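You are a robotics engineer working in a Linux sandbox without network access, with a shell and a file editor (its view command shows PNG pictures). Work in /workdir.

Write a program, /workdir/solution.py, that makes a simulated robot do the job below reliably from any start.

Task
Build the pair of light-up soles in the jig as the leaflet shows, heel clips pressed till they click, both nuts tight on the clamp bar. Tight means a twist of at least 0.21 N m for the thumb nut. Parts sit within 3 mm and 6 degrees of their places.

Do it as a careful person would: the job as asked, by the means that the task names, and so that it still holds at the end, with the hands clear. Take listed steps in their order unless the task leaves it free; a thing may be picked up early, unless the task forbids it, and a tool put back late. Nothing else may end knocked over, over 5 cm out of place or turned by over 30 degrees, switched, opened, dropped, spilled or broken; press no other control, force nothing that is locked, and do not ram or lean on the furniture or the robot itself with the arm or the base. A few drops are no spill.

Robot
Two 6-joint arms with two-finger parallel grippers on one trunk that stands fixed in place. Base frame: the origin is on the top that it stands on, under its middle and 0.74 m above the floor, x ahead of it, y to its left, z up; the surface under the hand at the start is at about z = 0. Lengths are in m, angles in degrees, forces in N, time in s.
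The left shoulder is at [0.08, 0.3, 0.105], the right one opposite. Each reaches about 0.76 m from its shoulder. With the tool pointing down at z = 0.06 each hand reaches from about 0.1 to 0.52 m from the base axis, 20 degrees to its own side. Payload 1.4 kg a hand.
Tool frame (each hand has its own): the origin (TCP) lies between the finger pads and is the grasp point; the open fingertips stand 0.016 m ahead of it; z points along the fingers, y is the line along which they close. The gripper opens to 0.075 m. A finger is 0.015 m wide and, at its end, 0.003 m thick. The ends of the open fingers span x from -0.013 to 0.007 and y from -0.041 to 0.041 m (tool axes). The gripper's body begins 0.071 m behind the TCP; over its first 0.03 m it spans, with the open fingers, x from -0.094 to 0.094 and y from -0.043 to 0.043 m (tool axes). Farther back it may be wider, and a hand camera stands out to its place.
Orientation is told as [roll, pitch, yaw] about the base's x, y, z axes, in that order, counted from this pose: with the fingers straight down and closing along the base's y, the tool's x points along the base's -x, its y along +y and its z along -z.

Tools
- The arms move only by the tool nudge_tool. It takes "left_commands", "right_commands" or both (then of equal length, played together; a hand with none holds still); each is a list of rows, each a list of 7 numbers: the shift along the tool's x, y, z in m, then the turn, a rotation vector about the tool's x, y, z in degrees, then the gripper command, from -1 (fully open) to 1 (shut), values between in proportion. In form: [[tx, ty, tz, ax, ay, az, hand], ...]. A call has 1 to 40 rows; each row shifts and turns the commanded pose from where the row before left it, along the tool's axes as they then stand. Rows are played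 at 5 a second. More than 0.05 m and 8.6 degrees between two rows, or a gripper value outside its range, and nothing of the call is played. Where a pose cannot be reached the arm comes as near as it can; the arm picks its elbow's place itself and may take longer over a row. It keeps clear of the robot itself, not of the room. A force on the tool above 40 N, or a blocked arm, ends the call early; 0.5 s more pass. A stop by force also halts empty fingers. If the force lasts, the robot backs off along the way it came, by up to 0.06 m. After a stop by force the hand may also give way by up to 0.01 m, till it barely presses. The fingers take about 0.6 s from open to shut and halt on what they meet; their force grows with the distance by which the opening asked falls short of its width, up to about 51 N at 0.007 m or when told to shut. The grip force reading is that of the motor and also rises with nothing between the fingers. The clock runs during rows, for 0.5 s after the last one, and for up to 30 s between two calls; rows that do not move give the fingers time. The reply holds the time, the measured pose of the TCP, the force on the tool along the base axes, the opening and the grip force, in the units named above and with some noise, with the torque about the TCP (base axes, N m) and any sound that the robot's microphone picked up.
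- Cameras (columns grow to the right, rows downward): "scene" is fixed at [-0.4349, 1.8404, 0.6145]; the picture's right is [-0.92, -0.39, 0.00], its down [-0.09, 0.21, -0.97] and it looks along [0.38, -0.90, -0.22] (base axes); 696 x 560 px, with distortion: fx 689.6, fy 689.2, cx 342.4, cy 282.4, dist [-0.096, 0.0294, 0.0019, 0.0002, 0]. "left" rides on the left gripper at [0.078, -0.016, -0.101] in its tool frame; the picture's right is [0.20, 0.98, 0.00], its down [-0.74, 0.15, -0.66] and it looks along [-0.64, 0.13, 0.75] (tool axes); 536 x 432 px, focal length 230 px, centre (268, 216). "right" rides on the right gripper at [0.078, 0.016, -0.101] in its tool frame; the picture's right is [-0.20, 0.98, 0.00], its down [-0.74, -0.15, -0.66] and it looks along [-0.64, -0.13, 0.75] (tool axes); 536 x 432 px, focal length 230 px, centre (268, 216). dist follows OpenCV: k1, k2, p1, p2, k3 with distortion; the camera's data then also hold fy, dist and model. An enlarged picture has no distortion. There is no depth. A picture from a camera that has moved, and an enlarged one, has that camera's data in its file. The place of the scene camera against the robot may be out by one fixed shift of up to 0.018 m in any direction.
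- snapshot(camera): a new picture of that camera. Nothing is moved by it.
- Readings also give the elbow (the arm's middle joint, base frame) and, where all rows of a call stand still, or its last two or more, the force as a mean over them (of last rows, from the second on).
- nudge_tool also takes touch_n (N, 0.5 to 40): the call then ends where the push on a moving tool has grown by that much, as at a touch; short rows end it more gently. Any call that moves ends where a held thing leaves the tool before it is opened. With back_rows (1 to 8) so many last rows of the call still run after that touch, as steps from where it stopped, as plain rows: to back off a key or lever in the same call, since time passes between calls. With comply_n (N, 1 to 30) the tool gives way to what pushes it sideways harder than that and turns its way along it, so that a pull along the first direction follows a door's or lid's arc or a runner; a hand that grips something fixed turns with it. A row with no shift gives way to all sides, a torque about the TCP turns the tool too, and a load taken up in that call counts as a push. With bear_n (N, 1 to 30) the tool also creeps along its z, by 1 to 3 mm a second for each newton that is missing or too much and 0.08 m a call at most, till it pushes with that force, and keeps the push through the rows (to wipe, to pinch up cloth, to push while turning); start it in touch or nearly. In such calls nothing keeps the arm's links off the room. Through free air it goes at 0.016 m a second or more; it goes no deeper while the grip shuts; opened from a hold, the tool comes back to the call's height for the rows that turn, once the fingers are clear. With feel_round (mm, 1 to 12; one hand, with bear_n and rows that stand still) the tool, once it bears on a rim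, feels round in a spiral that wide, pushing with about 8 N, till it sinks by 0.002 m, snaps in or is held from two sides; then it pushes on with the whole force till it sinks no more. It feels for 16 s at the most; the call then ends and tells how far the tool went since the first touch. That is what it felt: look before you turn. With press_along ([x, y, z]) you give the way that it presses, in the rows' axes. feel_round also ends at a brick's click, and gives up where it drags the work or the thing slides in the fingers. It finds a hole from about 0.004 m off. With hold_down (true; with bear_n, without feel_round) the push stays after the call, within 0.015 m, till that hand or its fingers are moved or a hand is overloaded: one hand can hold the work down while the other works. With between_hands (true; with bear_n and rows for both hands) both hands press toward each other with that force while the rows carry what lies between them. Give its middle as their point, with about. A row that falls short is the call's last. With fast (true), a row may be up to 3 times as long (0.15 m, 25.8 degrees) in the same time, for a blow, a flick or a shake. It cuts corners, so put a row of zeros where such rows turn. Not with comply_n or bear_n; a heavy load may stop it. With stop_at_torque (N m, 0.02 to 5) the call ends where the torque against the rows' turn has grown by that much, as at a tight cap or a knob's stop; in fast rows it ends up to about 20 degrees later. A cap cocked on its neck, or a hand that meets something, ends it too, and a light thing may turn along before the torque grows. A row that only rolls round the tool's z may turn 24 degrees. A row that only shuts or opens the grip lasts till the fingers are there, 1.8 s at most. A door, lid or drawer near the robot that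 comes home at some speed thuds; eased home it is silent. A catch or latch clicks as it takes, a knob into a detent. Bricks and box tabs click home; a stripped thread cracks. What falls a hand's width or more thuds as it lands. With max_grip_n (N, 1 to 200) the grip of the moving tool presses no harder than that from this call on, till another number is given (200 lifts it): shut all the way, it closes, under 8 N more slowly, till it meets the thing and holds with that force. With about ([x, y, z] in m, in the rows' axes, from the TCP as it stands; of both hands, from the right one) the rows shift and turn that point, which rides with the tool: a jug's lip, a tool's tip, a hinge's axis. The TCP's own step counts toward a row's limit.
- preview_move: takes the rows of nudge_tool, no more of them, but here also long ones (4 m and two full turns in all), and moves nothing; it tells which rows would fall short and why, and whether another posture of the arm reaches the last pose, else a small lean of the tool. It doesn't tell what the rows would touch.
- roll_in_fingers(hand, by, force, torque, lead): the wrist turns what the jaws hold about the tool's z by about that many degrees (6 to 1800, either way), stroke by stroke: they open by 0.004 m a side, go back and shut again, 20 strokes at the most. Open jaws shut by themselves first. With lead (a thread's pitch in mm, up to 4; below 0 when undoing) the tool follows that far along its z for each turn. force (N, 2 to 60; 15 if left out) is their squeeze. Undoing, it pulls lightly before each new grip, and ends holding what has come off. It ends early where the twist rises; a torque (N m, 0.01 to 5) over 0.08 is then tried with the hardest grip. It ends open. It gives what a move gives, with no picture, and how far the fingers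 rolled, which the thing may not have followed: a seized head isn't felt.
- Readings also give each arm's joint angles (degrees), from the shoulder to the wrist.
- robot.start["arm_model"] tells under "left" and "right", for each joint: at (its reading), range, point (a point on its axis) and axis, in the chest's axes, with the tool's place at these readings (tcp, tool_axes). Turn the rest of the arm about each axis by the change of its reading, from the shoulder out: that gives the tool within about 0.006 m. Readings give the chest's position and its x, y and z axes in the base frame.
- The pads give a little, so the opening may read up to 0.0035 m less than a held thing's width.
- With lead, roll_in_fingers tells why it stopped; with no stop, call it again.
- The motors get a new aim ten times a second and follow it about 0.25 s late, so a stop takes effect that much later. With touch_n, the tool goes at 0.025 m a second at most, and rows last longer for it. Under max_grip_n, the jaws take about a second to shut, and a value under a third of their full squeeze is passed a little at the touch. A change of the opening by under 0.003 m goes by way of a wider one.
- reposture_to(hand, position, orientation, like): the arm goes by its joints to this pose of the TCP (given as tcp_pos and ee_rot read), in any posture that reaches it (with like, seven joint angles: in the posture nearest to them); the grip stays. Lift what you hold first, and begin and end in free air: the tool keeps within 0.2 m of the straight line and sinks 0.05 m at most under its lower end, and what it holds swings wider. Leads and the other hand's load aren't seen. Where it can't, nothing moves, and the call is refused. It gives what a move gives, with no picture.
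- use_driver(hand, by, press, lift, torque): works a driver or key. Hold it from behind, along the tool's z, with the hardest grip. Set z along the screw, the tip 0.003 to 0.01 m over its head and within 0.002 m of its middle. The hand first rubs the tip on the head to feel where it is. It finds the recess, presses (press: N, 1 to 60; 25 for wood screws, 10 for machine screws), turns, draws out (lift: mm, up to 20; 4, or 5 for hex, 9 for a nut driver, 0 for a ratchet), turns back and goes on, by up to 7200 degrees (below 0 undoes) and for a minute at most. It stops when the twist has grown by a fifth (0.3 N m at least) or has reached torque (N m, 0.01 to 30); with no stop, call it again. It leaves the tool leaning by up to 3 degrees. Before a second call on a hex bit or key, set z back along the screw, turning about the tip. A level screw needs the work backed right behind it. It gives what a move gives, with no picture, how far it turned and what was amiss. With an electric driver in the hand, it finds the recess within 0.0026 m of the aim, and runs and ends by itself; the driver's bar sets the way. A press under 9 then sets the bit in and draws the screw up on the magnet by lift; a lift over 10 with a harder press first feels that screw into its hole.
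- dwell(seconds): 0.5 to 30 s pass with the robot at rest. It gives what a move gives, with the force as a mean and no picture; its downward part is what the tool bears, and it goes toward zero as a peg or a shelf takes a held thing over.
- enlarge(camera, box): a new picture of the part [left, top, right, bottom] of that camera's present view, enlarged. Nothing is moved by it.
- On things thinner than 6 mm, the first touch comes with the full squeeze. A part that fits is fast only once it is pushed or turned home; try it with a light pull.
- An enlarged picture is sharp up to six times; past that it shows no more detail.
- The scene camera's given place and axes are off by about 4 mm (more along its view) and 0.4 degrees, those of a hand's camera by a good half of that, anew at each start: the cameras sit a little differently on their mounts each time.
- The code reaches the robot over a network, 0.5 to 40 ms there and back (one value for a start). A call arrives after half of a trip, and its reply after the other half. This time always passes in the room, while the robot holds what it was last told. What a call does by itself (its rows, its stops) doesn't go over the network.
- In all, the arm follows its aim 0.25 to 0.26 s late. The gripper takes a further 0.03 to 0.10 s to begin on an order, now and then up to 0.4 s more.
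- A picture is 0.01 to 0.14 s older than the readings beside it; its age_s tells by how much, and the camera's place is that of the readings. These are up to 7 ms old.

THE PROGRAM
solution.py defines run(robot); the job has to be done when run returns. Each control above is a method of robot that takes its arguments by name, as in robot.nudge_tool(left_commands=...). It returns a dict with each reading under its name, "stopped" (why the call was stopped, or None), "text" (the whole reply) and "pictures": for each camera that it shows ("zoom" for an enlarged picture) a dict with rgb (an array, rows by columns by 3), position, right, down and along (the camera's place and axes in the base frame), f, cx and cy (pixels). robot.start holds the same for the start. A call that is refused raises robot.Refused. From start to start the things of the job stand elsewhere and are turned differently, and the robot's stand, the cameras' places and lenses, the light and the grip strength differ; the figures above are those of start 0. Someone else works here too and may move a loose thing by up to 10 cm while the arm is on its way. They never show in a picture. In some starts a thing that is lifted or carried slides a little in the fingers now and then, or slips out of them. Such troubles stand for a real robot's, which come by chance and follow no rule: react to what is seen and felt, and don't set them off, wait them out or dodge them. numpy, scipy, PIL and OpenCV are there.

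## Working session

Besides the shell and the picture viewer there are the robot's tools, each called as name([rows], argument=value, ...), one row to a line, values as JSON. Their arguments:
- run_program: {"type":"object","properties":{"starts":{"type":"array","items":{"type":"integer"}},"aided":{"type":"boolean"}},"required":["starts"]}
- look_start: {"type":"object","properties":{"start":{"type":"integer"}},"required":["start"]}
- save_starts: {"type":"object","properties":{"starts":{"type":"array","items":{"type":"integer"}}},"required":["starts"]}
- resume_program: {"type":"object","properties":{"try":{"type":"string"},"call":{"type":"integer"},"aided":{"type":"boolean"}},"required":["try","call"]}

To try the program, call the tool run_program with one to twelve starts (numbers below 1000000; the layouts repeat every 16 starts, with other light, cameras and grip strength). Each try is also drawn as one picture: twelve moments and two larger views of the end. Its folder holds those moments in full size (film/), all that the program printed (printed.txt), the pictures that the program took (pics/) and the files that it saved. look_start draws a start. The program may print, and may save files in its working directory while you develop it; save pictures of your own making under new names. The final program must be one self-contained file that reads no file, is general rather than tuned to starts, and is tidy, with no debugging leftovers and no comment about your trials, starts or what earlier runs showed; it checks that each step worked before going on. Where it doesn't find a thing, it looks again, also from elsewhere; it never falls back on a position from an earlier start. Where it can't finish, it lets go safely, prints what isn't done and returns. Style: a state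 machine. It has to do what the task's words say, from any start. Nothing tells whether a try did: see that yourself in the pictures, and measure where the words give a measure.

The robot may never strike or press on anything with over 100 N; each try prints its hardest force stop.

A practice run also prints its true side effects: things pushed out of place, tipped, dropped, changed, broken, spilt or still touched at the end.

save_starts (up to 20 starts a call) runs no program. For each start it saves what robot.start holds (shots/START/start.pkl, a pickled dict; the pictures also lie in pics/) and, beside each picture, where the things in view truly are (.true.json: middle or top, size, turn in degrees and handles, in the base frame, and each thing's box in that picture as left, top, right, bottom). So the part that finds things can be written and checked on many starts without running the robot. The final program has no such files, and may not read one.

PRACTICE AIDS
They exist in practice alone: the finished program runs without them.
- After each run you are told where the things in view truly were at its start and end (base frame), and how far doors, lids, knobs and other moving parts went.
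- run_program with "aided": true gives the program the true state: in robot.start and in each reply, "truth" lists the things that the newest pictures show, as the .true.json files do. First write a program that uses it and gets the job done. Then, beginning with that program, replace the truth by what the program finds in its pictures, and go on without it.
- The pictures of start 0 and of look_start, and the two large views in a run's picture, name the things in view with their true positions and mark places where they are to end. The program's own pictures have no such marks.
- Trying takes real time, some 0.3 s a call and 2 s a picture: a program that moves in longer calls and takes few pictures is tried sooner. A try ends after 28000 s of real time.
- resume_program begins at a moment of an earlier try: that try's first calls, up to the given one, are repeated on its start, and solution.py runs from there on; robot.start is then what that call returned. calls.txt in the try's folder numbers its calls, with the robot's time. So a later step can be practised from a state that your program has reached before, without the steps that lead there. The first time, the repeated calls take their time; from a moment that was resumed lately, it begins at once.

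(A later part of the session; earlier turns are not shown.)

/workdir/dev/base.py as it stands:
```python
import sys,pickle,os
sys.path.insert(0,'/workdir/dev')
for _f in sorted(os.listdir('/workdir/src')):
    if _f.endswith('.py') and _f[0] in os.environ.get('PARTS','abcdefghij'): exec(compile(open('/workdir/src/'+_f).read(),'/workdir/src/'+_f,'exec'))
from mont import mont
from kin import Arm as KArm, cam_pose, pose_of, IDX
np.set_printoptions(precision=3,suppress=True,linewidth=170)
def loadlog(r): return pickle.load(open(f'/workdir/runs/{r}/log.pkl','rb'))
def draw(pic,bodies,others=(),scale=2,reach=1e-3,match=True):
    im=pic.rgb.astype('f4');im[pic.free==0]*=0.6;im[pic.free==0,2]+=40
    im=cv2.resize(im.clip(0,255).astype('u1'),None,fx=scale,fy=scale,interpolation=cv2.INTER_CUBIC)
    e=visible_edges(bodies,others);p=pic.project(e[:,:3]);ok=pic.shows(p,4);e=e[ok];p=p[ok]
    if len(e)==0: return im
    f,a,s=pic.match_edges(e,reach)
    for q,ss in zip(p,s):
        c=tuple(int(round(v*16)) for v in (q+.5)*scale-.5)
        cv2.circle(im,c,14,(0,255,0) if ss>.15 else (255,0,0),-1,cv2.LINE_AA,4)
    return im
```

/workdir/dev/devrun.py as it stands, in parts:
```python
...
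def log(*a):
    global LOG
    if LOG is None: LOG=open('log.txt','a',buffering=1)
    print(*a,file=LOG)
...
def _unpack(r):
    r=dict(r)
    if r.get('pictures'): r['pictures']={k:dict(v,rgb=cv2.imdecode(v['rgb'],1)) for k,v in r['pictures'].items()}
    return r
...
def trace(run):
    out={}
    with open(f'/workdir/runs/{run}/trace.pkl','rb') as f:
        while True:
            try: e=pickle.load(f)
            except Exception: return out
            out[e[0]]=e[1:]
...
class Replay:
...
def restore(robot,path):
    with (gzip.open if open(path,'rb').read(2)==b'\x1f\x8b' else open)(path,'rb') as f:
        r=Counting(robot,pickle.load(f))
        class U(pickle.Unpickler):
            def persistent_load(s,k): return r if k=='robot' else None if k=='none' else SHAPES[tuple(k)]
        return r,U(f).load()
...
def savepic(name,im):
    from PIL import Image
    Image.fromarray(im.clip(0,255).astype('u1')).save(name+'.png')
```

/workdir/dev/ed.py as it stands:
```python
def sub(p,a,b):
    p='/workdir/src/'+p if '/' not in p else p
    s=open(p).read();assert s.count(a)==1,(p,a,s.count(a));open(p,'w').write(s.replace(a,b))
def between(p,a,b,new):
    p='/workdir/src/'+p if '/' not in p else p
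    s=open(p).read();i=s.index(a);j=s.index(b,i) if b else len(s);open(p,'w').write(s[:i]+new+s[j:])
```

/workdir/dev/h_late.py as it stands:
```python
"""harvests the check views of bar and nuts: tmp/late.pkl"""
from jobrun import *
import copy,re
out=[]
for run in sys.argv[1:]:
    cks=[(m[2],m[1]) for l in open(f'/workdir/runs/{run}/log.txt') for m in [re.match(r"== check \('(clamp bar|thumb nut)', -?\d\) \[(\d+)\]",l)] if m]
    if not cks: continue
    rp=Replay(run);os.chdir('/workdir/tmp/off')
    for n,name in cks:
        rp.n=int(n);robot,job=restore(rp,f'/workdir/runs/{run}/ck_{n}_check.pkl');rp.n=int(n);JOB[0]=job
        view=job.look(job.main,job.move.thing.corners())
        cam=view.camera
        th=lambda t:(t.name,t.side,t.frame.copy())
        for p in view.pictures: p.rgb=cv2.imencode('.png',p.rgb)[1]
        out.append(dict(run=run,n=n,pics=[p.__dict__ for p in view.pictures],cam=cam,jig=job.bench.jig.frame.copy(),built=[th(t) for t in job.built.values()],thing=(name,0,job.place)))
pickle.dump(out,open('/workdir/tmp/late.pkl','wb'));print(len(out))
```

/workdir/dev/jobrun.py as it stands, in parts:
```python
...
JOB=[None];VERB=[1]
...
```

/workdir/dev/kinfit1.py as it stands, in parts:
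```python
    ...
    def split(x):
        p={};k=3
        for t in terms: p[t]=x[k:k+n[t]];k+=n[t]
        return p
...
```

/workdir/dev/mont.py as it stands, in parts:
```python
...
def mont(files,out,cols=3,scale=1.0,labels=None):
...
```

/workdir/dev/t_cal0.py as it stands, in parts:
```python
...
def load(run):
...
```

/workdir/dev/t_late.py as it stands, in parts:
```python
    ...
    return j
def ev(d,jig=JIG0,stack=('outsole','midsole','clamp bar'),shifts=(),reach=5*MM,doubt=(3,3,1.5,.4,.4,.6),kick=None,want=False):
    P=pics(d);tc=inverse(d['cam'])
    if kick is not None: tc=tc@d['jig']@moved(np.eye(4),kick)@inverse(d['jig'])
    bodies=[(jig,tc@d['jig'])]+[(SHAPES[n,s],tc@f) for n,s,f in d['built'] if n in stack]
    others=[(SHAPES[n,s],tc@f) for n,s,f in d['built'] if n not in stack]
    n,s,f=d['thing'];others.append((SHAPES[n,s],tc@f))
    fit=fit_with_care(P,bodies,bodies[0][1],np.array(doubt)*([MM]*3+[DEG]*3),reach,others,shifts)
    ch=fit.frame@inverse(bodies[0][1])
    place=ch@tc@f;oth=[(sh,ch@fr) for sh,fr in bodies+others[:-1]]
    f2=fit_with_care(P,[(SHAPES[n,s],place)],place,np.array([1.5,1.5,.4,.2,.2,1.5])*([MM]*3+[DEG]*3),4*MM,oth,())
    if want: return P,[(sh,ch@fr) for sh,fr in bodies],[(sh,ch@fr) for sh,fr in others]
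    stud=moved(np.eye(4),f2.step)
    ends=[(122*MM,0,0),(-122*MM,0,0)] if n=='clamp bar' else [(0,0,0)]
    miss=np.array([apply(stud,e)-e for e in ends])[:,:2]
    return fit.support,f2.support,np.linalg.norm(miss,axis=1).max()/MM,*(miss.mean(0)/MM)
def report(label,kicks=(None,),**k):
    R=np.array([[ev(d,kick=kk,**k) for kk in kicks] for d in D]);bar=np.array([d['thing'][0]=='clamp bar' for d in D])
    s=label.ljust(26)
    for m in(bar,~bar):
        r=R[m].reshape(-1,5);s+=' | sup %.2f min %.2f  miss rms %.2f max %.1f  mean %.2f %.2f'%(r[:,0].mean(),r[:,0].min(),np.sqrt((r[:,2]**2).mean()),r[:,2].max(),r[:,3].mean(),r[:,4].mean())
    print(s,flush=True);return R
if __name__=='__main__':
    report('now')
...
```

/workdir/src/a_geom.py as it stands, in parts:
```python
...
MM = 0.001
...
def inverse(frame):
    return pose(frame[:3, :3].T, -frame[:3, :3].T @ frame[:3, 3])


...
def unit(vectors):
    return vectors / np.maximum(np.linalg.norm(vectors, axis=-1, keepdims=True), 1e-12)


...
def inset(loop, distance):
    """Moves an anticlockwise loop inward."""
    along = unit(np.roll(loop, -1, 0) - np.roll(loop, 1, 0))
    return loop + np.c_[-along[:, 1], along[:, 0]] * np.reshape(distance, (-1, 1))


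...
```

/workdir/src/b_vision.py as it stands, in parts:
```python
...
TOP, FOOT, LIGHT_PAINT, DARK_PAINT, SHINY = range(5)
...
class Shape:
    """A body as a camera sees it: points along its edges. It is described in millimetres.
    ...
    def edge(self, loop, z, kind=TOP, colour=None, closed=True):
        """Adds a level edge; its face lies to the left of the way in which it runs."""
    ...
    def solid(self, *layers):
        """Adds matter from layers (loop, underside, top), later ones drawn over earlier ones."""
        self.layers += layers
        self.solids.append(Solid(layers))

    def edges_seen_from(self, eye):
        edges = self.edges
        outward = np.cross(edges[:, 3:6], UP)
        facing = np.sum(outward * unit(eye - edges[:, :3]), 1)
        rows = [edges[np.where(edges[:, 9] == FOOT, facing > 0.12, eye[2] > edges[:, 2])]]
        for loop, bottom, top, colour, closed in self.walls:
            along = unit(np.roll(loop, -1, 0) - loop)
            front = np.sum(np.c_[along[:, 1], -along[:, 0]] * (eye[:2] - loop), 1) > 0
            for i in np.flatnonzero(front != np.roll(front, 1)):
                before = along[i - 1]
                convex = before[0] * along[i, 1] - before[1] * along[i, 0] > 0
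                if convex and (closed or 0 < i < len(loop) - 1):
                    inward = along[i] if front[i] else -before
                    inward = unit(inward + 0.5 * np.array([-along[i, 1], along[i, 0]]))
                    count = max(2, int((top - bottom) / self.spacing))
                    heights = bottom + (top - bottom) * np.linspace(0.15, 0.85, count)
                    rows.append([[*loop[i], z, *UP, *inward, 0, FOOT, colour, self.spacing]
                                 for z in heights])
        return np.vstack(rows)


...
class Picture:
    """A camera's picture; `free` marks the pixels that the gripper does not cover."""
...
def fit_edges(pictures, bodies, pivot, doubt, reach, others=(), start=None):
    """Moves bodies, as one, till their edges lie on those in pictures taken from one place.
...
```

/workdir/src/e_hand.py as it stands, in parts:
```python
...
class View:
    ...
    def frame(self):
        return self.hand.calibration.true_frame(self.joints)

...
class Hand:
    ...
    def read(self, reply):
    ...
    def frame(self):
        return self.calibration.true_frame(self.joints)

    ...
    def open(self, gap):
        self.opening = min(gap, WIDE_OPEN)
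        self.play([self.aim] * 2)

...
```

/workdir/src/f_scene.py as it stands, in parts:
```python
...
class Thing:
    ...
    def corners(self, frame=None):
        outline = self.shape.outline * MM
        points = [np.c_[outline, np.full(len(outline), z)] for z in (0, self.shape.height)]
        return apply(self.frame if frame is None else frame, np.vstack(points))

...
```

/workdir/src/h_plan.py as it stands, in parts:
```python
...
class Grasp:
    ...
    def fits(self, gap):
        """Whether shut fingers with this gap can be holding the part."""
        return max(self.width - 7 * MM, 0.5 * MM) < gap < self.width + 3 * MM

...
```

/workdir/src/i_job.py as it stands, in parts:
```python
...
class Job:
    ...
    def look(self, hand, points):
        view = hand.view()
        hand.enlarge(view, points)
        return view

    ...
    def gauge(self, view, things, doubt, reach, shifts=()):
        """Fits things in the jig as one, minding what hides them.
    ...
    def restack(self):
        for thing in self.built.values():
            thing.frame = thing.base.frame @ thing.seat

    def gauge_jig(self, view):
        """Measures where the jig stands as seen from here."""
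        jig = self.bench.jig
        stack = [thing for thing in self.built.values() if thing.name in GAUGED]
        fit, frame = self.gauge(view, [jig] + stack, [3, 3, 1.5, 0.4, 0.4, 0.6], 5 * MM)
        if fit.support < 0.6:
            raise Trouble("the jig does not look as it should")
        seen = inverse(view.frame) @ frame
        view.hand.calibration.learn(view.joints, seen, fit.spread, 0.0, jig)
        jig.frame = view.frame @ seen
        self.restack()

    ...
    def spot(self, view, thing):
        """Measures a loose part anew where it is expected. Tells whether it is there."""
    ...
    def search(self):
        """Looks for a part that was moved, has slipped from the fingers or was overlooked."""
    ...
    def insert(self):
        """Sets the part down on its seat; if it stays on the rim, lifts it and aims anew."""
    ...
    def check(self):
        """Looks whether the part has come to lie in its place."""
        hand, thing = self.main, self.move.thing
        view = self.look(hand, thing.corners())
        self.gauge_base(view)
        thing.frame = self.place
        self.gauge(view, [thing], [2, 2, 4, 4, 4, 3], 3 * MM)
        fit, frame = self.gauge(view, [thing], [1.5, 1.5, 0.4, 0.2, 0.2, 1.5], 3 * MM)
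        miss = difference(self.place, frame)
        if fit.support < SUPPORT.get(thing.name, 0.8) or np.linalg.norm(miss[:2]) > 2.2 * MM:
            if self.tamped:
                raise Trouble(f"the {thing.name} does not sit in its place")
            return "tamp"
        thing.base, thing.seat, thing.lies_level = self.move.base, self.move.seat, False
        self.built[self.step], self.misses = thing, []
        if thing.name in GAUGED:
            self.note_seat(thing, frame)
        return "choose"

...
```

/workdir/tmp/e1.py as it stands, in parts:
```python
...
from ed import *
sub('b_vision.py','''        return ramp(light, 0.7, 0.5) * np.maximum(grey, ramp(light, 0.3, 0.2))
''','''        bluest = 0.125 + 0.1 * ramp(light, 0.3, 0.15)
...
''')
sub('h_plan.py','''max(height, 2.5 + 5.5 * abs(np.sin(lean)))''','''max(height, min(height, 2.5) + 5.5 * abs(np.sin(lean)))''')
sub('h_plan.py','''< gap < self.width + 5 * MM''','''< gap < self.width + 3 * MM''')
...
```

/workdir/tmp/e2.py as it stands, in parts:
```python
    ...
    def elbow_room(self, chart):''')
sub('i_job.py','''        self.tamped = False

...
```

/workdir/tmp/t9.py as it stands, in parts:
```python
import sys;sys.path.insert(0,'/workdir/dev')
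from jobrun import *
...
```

```bash
cd /workdir/dev; sed -i "s/(clamp bar|thumb nut)/(clamp bar|thumb nut|insole)/; s/thing=(name,0,job.place)/thing=(name,job.move.thing.side,job.place)/" h_late.py; python3 h_late.py $(ls ../runs | grep -E '^03[0134]_'); python3 - <<'E'
import re
s=open('t_late.py').read()
s=s.replace("kick=None,want=False","kick=None,want=False,second=None")
s=s.replace("    ch=fit.frame@inverse(bodies[0][1])\n","""    ch=fit.frame@inverse(bodies[0][1])
    if second:
        fit=fit_edges(P,[(jig,fit.frame)],fit.frame,np.array(doubt)*([MM]*3+[DEG]*3)*second[1],second[0]*MM,[(sh,ch@fr) for sh,fr in bodies[1:]+others])
        ch=fit.frame@inverse(bodies[0][1])
""")
s=s.replace("bar=np.array([d['thing'][0]=='clamp bar' for d in D])","nm=np.array([d['thing'][0] for d in D])").replace("for m in(bar,~bar):","for m in(nm=='insole',nm=='clamp bar',nm=='thumb nut'):").replace("' | sup %.2f min %.2f  miss rms %.2f max %.1f  mean %.2f %.2f'","' | %.2f/%.2f rms %.2f max %.1f m %.1f %.1f'").replace("ljust(26)","ljust(14)")
open('t_late.py','w').write(s)
E
cat > ../tmp/t10.py <<'E'
import sys;sys.path.insert(0,'/workdir/dev')
from t_late import *
K=[np.r_[2*MM,-3*MM,1*MM,0,0,0],np.r_[-2*MM,3*MM,-1*MM,0,0,.3*DEG]]
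if sys.argv[1]=='a':
    report('now',K)
    report('mid',K,stack=('midsole','clamp bar'))
    report('jig',K,stack=())
else:
    report('two 3 .5',K,second=(3,.5))
    report('two 2 .3',K,second=(2,.3))
    report('out',K,stack=('outsole','clamp bar'))
E
python3 ../tmp/t10.py a > ../tmp/a.txt & python3 ../tmp/t10.py b; wait; cat ../tmp/a.txt
```

```text
115
two 3 .5       | 0.97/0.92 rms 1.32 max 3.3 m 0.1 -0.0 | 0.94/0.83 rms 1.01 max 1.4 m -0.1 -0.0 | 0.94/0.88 rms 0.61 max 1.3 m -0.1 -0.1
two 2 .3       | 0.97/0.92 rms 1.31 max 3.3 m 0.1 -0.0 | 0.93/0.76 rms 1.05 max 2.1 m -0.2 -0.0 | 0.94/0.88 rms 0.65 max 1.5 m -0.2 -0.1
out            | 0.82/0.68 rms 1.42 max 3.3 m 0.2 -0.0 | 0.78/0.59 rms 1.20 max 2.4 m 0.1 -0.1 | 0.86/0.58 rms 0.90 max 3.7 m -0.2 0.0
now            | 0.85/0.71 rms 1.29 max 3.4 m 0.1 -0.1 | 0.83/0.71 rms 1.22 max 2.6 m -0.2 0.1 | 0.89/0.71 rms 0.73 max 1.7 m -0.2 -0.0
mid            | 0.87/0.67 rms 1.27 max 3.4 m 0.1 -0.1 | 0.85/0.67 rms 1.19 max 2.7 m -0.2 0.1 | 0.89/0.70 rms 0.74 max 1.6 m -0.2 -0.0
jig            | 0.96/0.91 rms 1.32 max 3.2 m 0.1 -0.0 | 0.93/0.82 rms 1.06 max 1.6 m -0.2 0.0 | 0.92/0.61 rms 0.74 max 2.4 m -0.1 -0.0
```

```bash
cd /workdir; python3 - <<'E'
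import re,glob,collections
for f in sorted(glob.glob('runs/0[23]*/log.txt')):
    L=open(f).read().split('\n');st=None;out=[]
    for i,l in enumerate(L):
        m=re.match(r"== (\w+) \('([a-z ]+)'",l)
        if m: st=(m[1],m[2])
        if l.startswith('!!') and 'left the tool' in l:
            z=re.search(r'(rel|at) \[(.*?)\]',L[i-1]);nxt=[x for x in L[i:] if x.startswith('== approach')][:1]
            t=re.search(r'thing \[(.*?)\]',nxt[0])[1].split() if nxt else None
            out.append(f"{st[1].split()[-1]}/{st[0]}/{z[1]}{float(z[2].split()[2]):.0f}->"+(f"z{float(t[2]):.0f}t{max(abs(float(t[3])),abs(float(t[4]))):.0f}" if t else '?'))
    if out: print(f.split('/')[1],' '.join(out))
E
ls runs | grep -cE '^0(2[4-9]|3)'
```

```text
024_start43 insole/fit/rel50->?
024_start54 outsole/fit/rel73->z0t0
027_start56 outsole/fit/rel0->z0t0
027_start57 insole/fit/rel55->z0t0
027_start59 outsole/fit/rel5->z0t0
027_start61 bar/fit/rel-16->z0t0
027_start62 nut/fit/rel-34->z0t0 nut/fit/rel22->z0t0
030_start68 shank/ferry/at12->z0t0
030_start69 outsole/fit/rel40->z24t7 insole/ferry/at67->?
030_start72 outsole/fit/rel39->z4t7
031_start79 pad/ferry/at26->z0t0
033_start80 nut/ferry/at24->z0t0
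033_start86 outsole/fit/rel6->z0t0 pad/ferry/at14->z0t0
034_start88 shank/ferry/at24->z0t0
034_start93 outsole/fit/rel76->z0t0 outsole/fit/rel17->z13t0 clip/ferry/at33->z25t15
54
```

```bash
cd /workdir; python3 - <<'E'
import sys;sys.path.insert(0,'dev')
from ed import *
sub('i_job.py','''        fit, frame = self.gauge(view, [jig] + stack, [3, 3, 1.5, 0.4, 0.4, 0.6], 5 * MM)
''','''        fit, frame = self.gauge(view, [jig] + stack, [3, 3, 1.5, 0.4, 0.4, 0.6], 5 * MM)
        if stack and self.move.base is jig:
            jig.frame = frame
            self.restack()
            fit, frame = self.gauge(view, [jig], [1.5, 1.5, 0.8, 0.2, 0.2, 0.3], 3 * MM)
''')
sub('i_job.py','np.linalg.norm(miss[:2]) > 2.2 * MM','np.linalg.norm(miss[:2]) > 2.6 * MM')
sub('h_plan.py','gap < self.width + 3 * MM','gap < self.width + (3 if self.fine else 5) * MM')
E
cd dev; python3 - <<'E'
from devrun import *
from devrun import _unpack
tr=trace('034_start93');ims=[]
for n,(x,y) in((497,(310,135)),(501,(226,197)),(503,(226,60)),(505,(432,65))):
    im=_unpack(tr[n][2])['pictures']['left']['rgb'];y=max(y,60)
    ims.append(cv2.resize(im[y-60:y+60,x-45:x+45],None,fx=4,fy=4,interpolation=cv2.INTER_CUBIC))
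savepic('/workdir/tmp/a',np.hstack(ims))
E
sed -n 1,116p ../src/a_geom.py | grep -E '^(def|[A-Z_]+ =|import|from)'
```

```text
import collections
import copy
import functools
import itertools
import cv2
import numpy as np
from scipy.interpolate import CubicSpline
from scipy.linalg import block_diag
from scipy.spatial.transform import Rotation
MM = 0.001
DEG = np.pi / 180
HANDS = ("left", "right")
UP = np.array([0.0, 0.0, 1.0])
TOOL_DOWN = np.diag([-1.0, 1.0, -1.0])
def turn(vector):
def turn_vector(matrix):
def pose(rotation=None, position=(0, 0, 0)):
def flat_pose(x, y, z=0.0, yaw=0.0):
def inverse(frame):
def apply(frame, points):
def shifted(frame, offset):
def yaw_of(frame):
def tilt_of(frame):
def wrap(angle, period=2 * np.pi):
def unit(vectors):
def nearest_rotation(matrix):
def difference(start, end):
def moved(frame, step):
def smooth_loop(points, count):
def inset(loop, distance):
def rounded_box(length, width, radius, centre=(0, 0), steps=6):
def circle(diameter, centre=(0, 0), steps=24):
def mirrored(loop, sign):
```

View /workdir/tmp/a.png

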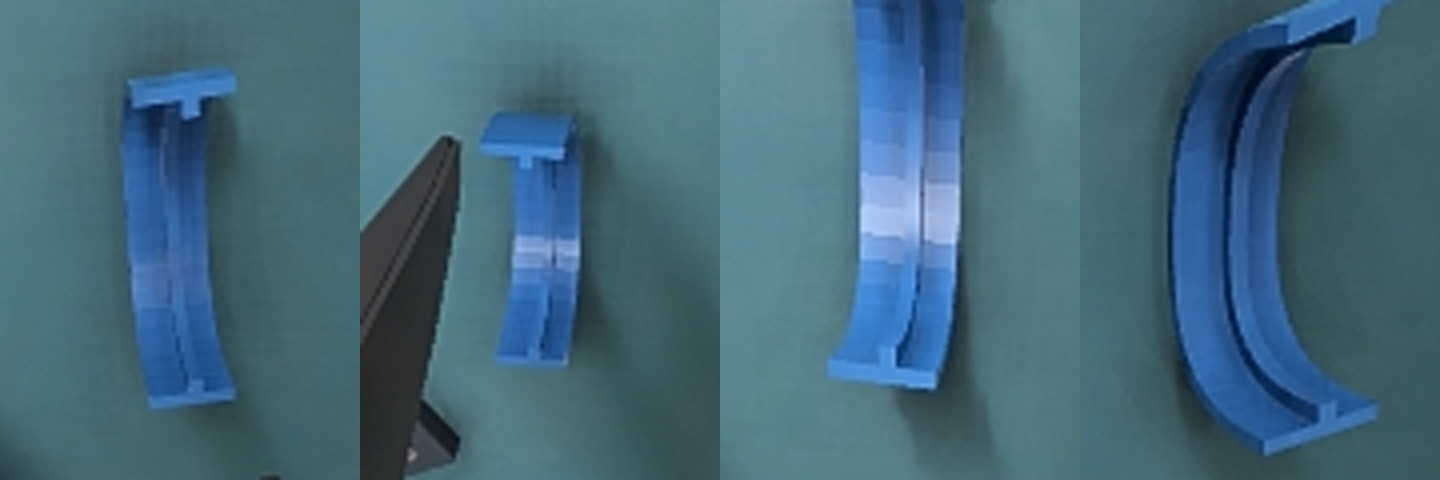

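```bash
cd /workdir; python3 - <<'E'
import sys;sys.path.insert(0,'dev')
from ed import *
sub('b_vision.py','''        edges = self.edges
        outward = np.cross(edges[:, 3:6], UP)
        facing = np.sum(outward * unit(eye - edges[:, :3]), 1)
        rows = [edges[np.where(edges[:, 9] == FOOT, facing > 0.12, eye[2] > edges[:, 2])]]
''','''        """The edges whose level face is toward the eye, or else whose wall is."""
        edges, sight = self.edges.copy(), unit(eye - self.edges[:, :3])
        inward, up = np.cross(UP, edges[:, 3:6]), np.where(edges[:, 9] == FOOT, -1, 1)
        level = up * sight[:, 2] > 0
        under, beside = level & (up < 0), ~level & (np.sum(inward * sight, 1) < -0.12)
        edges[under, 6:9], edges[under, 9] = inward[under], TOP
        edges[beside, 6:9], edges[beside, 9] = -up[beside, None] * UP, FOOT
        rows = [edges[level | beside]]
''')
E
cd dev; cat > h_spot.py <<'E'
"""harvests the approach views of a part: tmp/spot.pkl"""
from jobrun import *
import re
out=[];name=sys.argv[1]
for run in sys.argv[2:]:
    L=open(f'/workdir/runs/{run}/log.txt').read().split('\n');cks=[]
    for i,l in enumerate(L):
        m=re.match(r"== grip \('%s', -?\d\) \[(\d+)\]"%name,l)
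        if m: cks.append(int(m[1]))
    if not cks: continue
    rp=Replay(run);os.chdir('/workdir/tmp/off')
    for n in cks:
        robot,job=restore(rp,f'/workdir/runs/{run}/ck_{n}_grip.pkl');rp.n=n-2;JOB[0]=job
        view=job.look(job.move.hand,job.move.thing.corners())
        for p in view.pictures: p.rgb=cv2.imencode('.png',p.rgb)[1]
        out.append(dict(run=run,n=n,pics=[p.__dict__ for p in view.pictures],cam=view.camera,frame=job.move.thing.frame))
pickle.dump(out,open(f'/workdir/tmp/spot_{name.split()[-1]}.pkl','wb'));print(len(out))
E
python3 h_spot.py "heel clip" $(ls ../runs | grep -E '^03[34]_'); cat > ../tmp/t11.py <<'E'
import sys;sys.path.insert(0,'/workdir/dev')
from devrun import *
def pics(d):
    out=[]
    for q in d['pics']:
        p=Picture.__new__(Picture);p.__dict__=dict(q,rgb=cv2.imdecode(q['rgb'],1));out.append(p)
    return out
D=pickle.load(open('/workdir/tmp/spot_clip.pkl','rb'))
ims=[]
for d in D[:24:3]:
    P=pics(d);st=inverse(d['cam'])@d['frame'];sh=SHAPES['heel clip',0]
    f=fit_edges(P,[(sh,st)],st,[3*MM]*3+[3*DEG]*3,2*MM);print('%.2f'%f.support,end=' ')
    im=draw(P[1],[(sh,f.frame)],scale=1);ims.append(im)
mont(ims,'/workdir/tmp/a.png',4,0.75,['']*8)
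E
python3 ../tmp/t11.py
```

```text
59
0.98 0.96 1.00 0.96 0.96 0.92 0.99 0.96 
```

View /workdir/tmp/a.png

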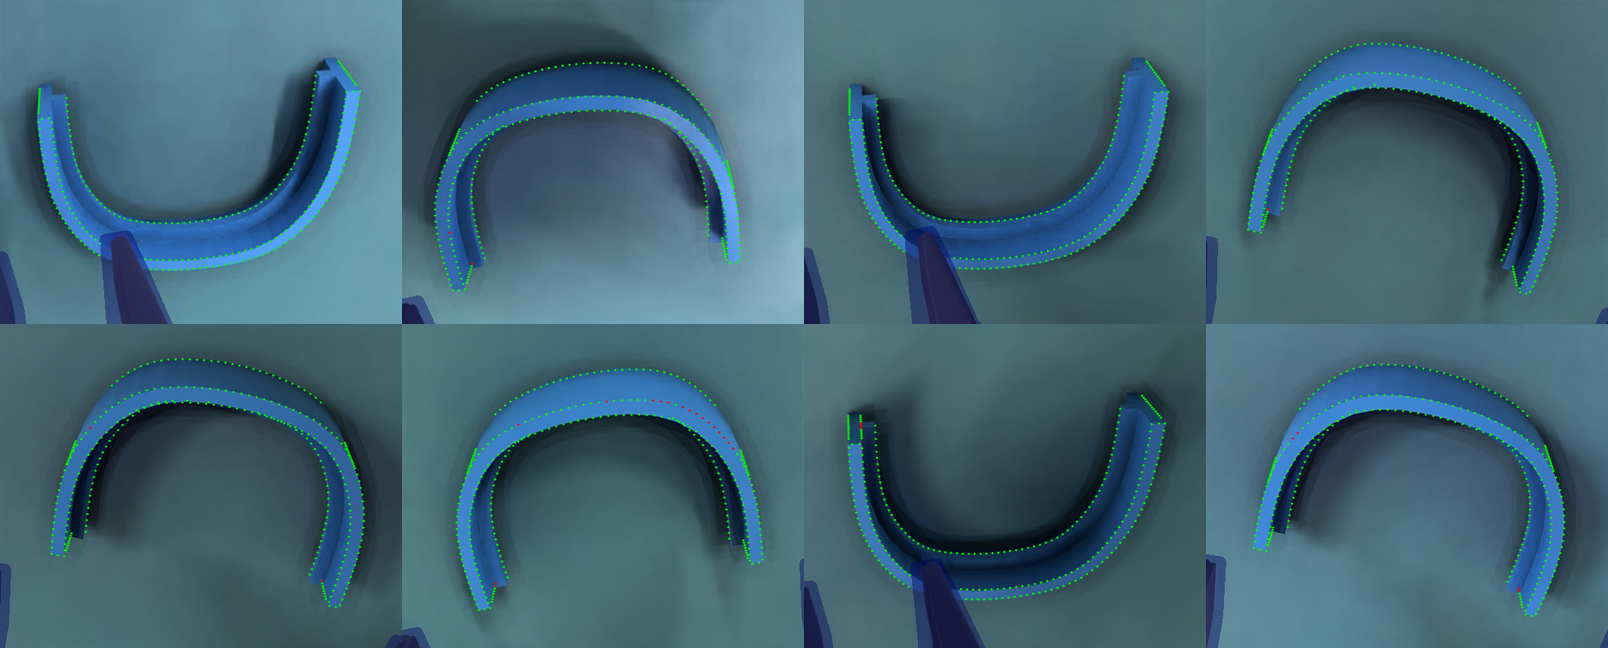

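```bash
cd /workdir/dev; cat > ../tmp/t11.py <<'E'
import sys;sys.path.insert(0,'/workdir/dev')
from devrun import *
def pics(d):
    out=[]
    for q in d['pics']:
        p=Picture.__new__(Picture);p.__dict__=dict(q,rgb=cv2.imdecode(q['rgb'],1));out.append(p)
    return out
D=pickle.load(open('/workdir/tmp/spot_clip.pkl','rb'))
def clip(r=6.0,lo=7.2,hi=9.6,foot=-.3):
    half = inset(SOLE, -np.interp(range(176), [10, 24], [3.4, 3.7]))[:25] + [67, 0]
    arc = np.vstack([(half[1:] * [1, -1])[::-1], half])
    along = unit(np.gradient(arc, axis=0))
    inward = np.c_[-along[:, 1], along[:, 0]]
    wall, ledge = np.vstack([arc, (arc + 2.8 * inward)[::-1]]), (arc + r * inward)[::-1]
    clip = Shape("blue", np.vstack([arc, (arc + 4 * inward)[::-1]]), 18.8, spacing=1.5)
    clip.edge(wall, 18.8)
    clip.edge(wall, foot, FOOT)
    clip.wall(wall, 0, 18.8)
    clip.edge(ledge, hi, closed=False)
    clip.edge(ledge, lo, FOOT, closed=False)
    clip.solid((wall, 0, 18.8));clip.solid((np.vstack([arc, ledge]), lo, hi))
    return clip
PP=[pics(d) for d in D]
def ev(sh,k=2):
    out=[]
    for d,P in list(zip(D,PP))[::k]:
        st=inverse(d['cam'])@d['frame']
        out.append(fit_edges(P,[(sh,st)],st,[3*MM]*3+[1.5*DEG]*3,2*MM).support)
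    return np.array(out)
if __name__=='__main__':
    s=ev(SHAPES['heel clip',0]);print('old',s.mean(),s.min())
    for a in[(6,7.2,9.6),(6,7.2,9.0),(6,7.2,10.2),(6,7.8,9.6),(6,6.6,9.0),(5.7,7.2,9.4),(6.3,7.2,9.4),(6,9.2,11.6),(6,7.2,9.6,0.2)]:
        s=ev(clip(*a));print(a,'%.3f %.2f %.2f'%(s.mean(),s.min(),s.max()))
E
time python3 ../tmp/t11.py
```

```text
old 0.959732891754894 0.7591063449300124
(6, 7.2, 9.6) 0.935 0.83 0.99
(6, 7.2, 9.0) 0.930 0.76 0.98
(6, 7.2, 10.2) 0.929 0.83 0.99
(6, 7.8, 9.6) 0.915 0.76 0.98
(6, 6.6, 9.0) 0.932 0.83 0.99
(5.7, 7.2, 9.4) 0.902 0.77 0.97
(6.3, 7.2, 9.4) 0.933 0.83 0.99
(6, 9.2, 11.6) 0.861 0.69 0.95
(6, 7.2, 9.6, 0.2) 0.938 0.86 0.99
real	0m22.669s
user	0m22.435s
sys	0m0.221s
```

```bash
cd /workdir; grep -n "side\b\|SYMMETRY\|sides_of\|sides" src/[f-i]*.py | grep -v "aside\|beside\|outside\|inside" | cut -c1-170
```

```text
src/f_scene.py:7:SYMMETRY = {"light module": np.pi, "arch shank": np.pi, "gel pad": np.pi, "clamp bar": np.pi,
src/f_scene.py:18:    def __init__(self, name, side, frame, merit=0.0):
src/f_scene.py:19:        self.name, self.side, self.frame, self.merit = name, side, frame, merit
src/f_scene.py:20:        self.shape, self.lies_level = SHAPES[name, side], True
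src/f_scene.py:33:        turned = wrap(yaw_of(self.frame) - yaw_of(other.frame), SYMMETRY.get(self.name, 2 * np.pi))
src/f_scene.py:34:        return (self.name, self.side) == (other.name, other.side) and abs(turned) < 20 * DEG
src/f_scene.py:37:def sides_of(name):
src/f_scene.py:93:def recognise(view, name, centre, leeway, level, askew, sides=None, axis=None):
src/f_scene.py:96:    period = SYMMETRY.get(name, 2 * np.pi)
src/f_scene.py:97:    for side in sides or sides_of(name):
src/f_scene.py:98:        shape = SHAPES[name, side]
src/f_scene.py:105:        trials.append((score, side, frame))
src/f_scene.py:109:            trials.append((score, side, frame))
src/f_scene.py:111:    for score, side, frame in trials:
src/f_scene.py:112:        thing = Thing(name, side, frame)
src/f_scene.py:135:    picture, camera, shape = view.pictures[0], view.camera, SHAPES[name, sides_of(name)[0]]
src/f_scene.py:154:    shape, things, tried = SHAPES[name, sides_of(name)[0]], [], []
src/h_plan.py:36:        The hand follows a part's tilt only by a third, and reaches down to its lower side.
src/h_plan.py:53:def grasps_of(name, side):
src/h_plan.py:54:    outline, grasps = SHAPES[name, side].outline, []
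src/h_plan.py:93:    return [grasp for grasp in grasps if not grasp.fouls(SHAPES[name, side])]
src/h_plan.py:153:        period, options = SYMMETRY.get(thing.name, 2 * np.pi), []
src/h_plan.py:155:        for grasp in GRASPS[thing.name, thing.side]:
src/h_plan.py:226:                picks = self.picks(hand, thing, chart, GRASPS[thing.name, thing.side], slack)
src/i_job.py:7:STEPS = [(name, side) for name in ORDER for side in ((0,) if name == "clamp bar" else (1, -1))]
src/i_job.py:70:    def seat_of(self, name, side):
src/i_job.py:74:            return jig, flat_pose(0, side * SLOT * MM, (PLATE_TOP + 0.3) * MM)
src/i_job.py:78:            return jig, flat_pose(STUD[0] * MM, side * STUD[1] * MM, BAR_TOP * MM)
src/i_job.py:80:            return self.built["outsole", side], flat_pose(0, 0, 3.2 * MM)
src/i_job.py:82:            place = (POCKETS[name][0], -0.5 * side, MIDSOLE_TOP - 12)
src/i_job.py:84:            place = (0, 0, MIDSOLE_TOP) if name == "insole" else (-66.2, -0.45 * side, MIDSOLE_TOP - 7.3)
src/i_job.py:85:        return self.built["midsole", side], pose(None, np.array(place) * MM)
src/i_job.py:139:            swing, reach = hands[0].side * np.arctan2(y, x), np.hypot(x, y)
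src/i_job.py:213:                               True, (thing.side,))
src/i_job.py:260:        name, side = self.step
src/i_job.py:261:        base, seat = self.seat_of(name, side)
src/i_job.py:264:                 if thing.name == name and thing.base is None and thing.side in (0, side)]
src/i_job.py:281:        name, side = self.step
src/i_job.py:291:            found = [thing for thing in found if thing.side in (0, side)
src/i_job.py:319:        turned = wrap(shift[5], SYMMETRY.get(thing.name, 2 * np.pi))
src/i_job.py:427:            self.bench.jig.shape = jig_shape(bare_slots=(-1,) if hand.load.side > 0 else ())
src/i_job.py:562:        undone = [{1: "left ", -1: "right ", 0: ""}[side] + name
src/i_job.py:563:                  for name, side in STEPS if (name, side) not in self.built]
```

```bash
cd /workdir; ls; wc -l src/*.py; ls dev bak; cat solution.py | head -30
```

```text
bak
dev
pics
runs
shots
solution.py
src
start0
tmp
   116 src/a_geom.py
   424 src/b_vision.py
   157 src/c_models.py
   181 src/d_arm.py
   304 src/e_hand.py
   200 src/f_scene.py
   103 src/g_bench.py
   232 src/h_plan.py
   587 src/i_job.py
  2304 total
bak:
src1
src2
src3
src4
src5
src6

dev:
__pycache__
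aimtest.py
an_bob.py
an_drift.py
an_fric.py
ba.py
ba_grp.py
ba_jig.py
ba_jig2.py
ba_parts.py
base.py
boot_jig.py
boot_parts.py
build.sh
colstat.py
data.py
devrun.py
ed.py
ev.py
exp.py
explore.py
fing0.py
fing1.py
h_late.py
h_spot.py
harvest.py
ins.py
jobrun.py
kin.py
kinfit0.py
kinfit1.py
kinfit2.py
layouts.py
leaf.py
ls_truth.py
models0.py
mont.py
nutst.py
off.py
rect.py
showlog.py
sm.sh
sol_dev.py
st.py
t_aim.py
t_arm.py
t_cal.py
t_cal0.py
t_cal1.py
t_j.py
t_late.py
t_lean.py
t_map.py
t_map2.py
t_miss.py
t_plan.py
t_reach.py
t_sag.py
t_small.py
t_survey.py
t_sv.py
t_sv2.py
t_sv3.py
t_sv4.py
t_why.py
t_x.py
v_load.py
v_spot.py
v_tr.py
x_bob.py
x_drop.py
x_feel.py
x_seat.py
import sys
sys.path.insert(0,'/workdir/dev')
from jobrun import *
def run(robot):
    drive(robot)
```

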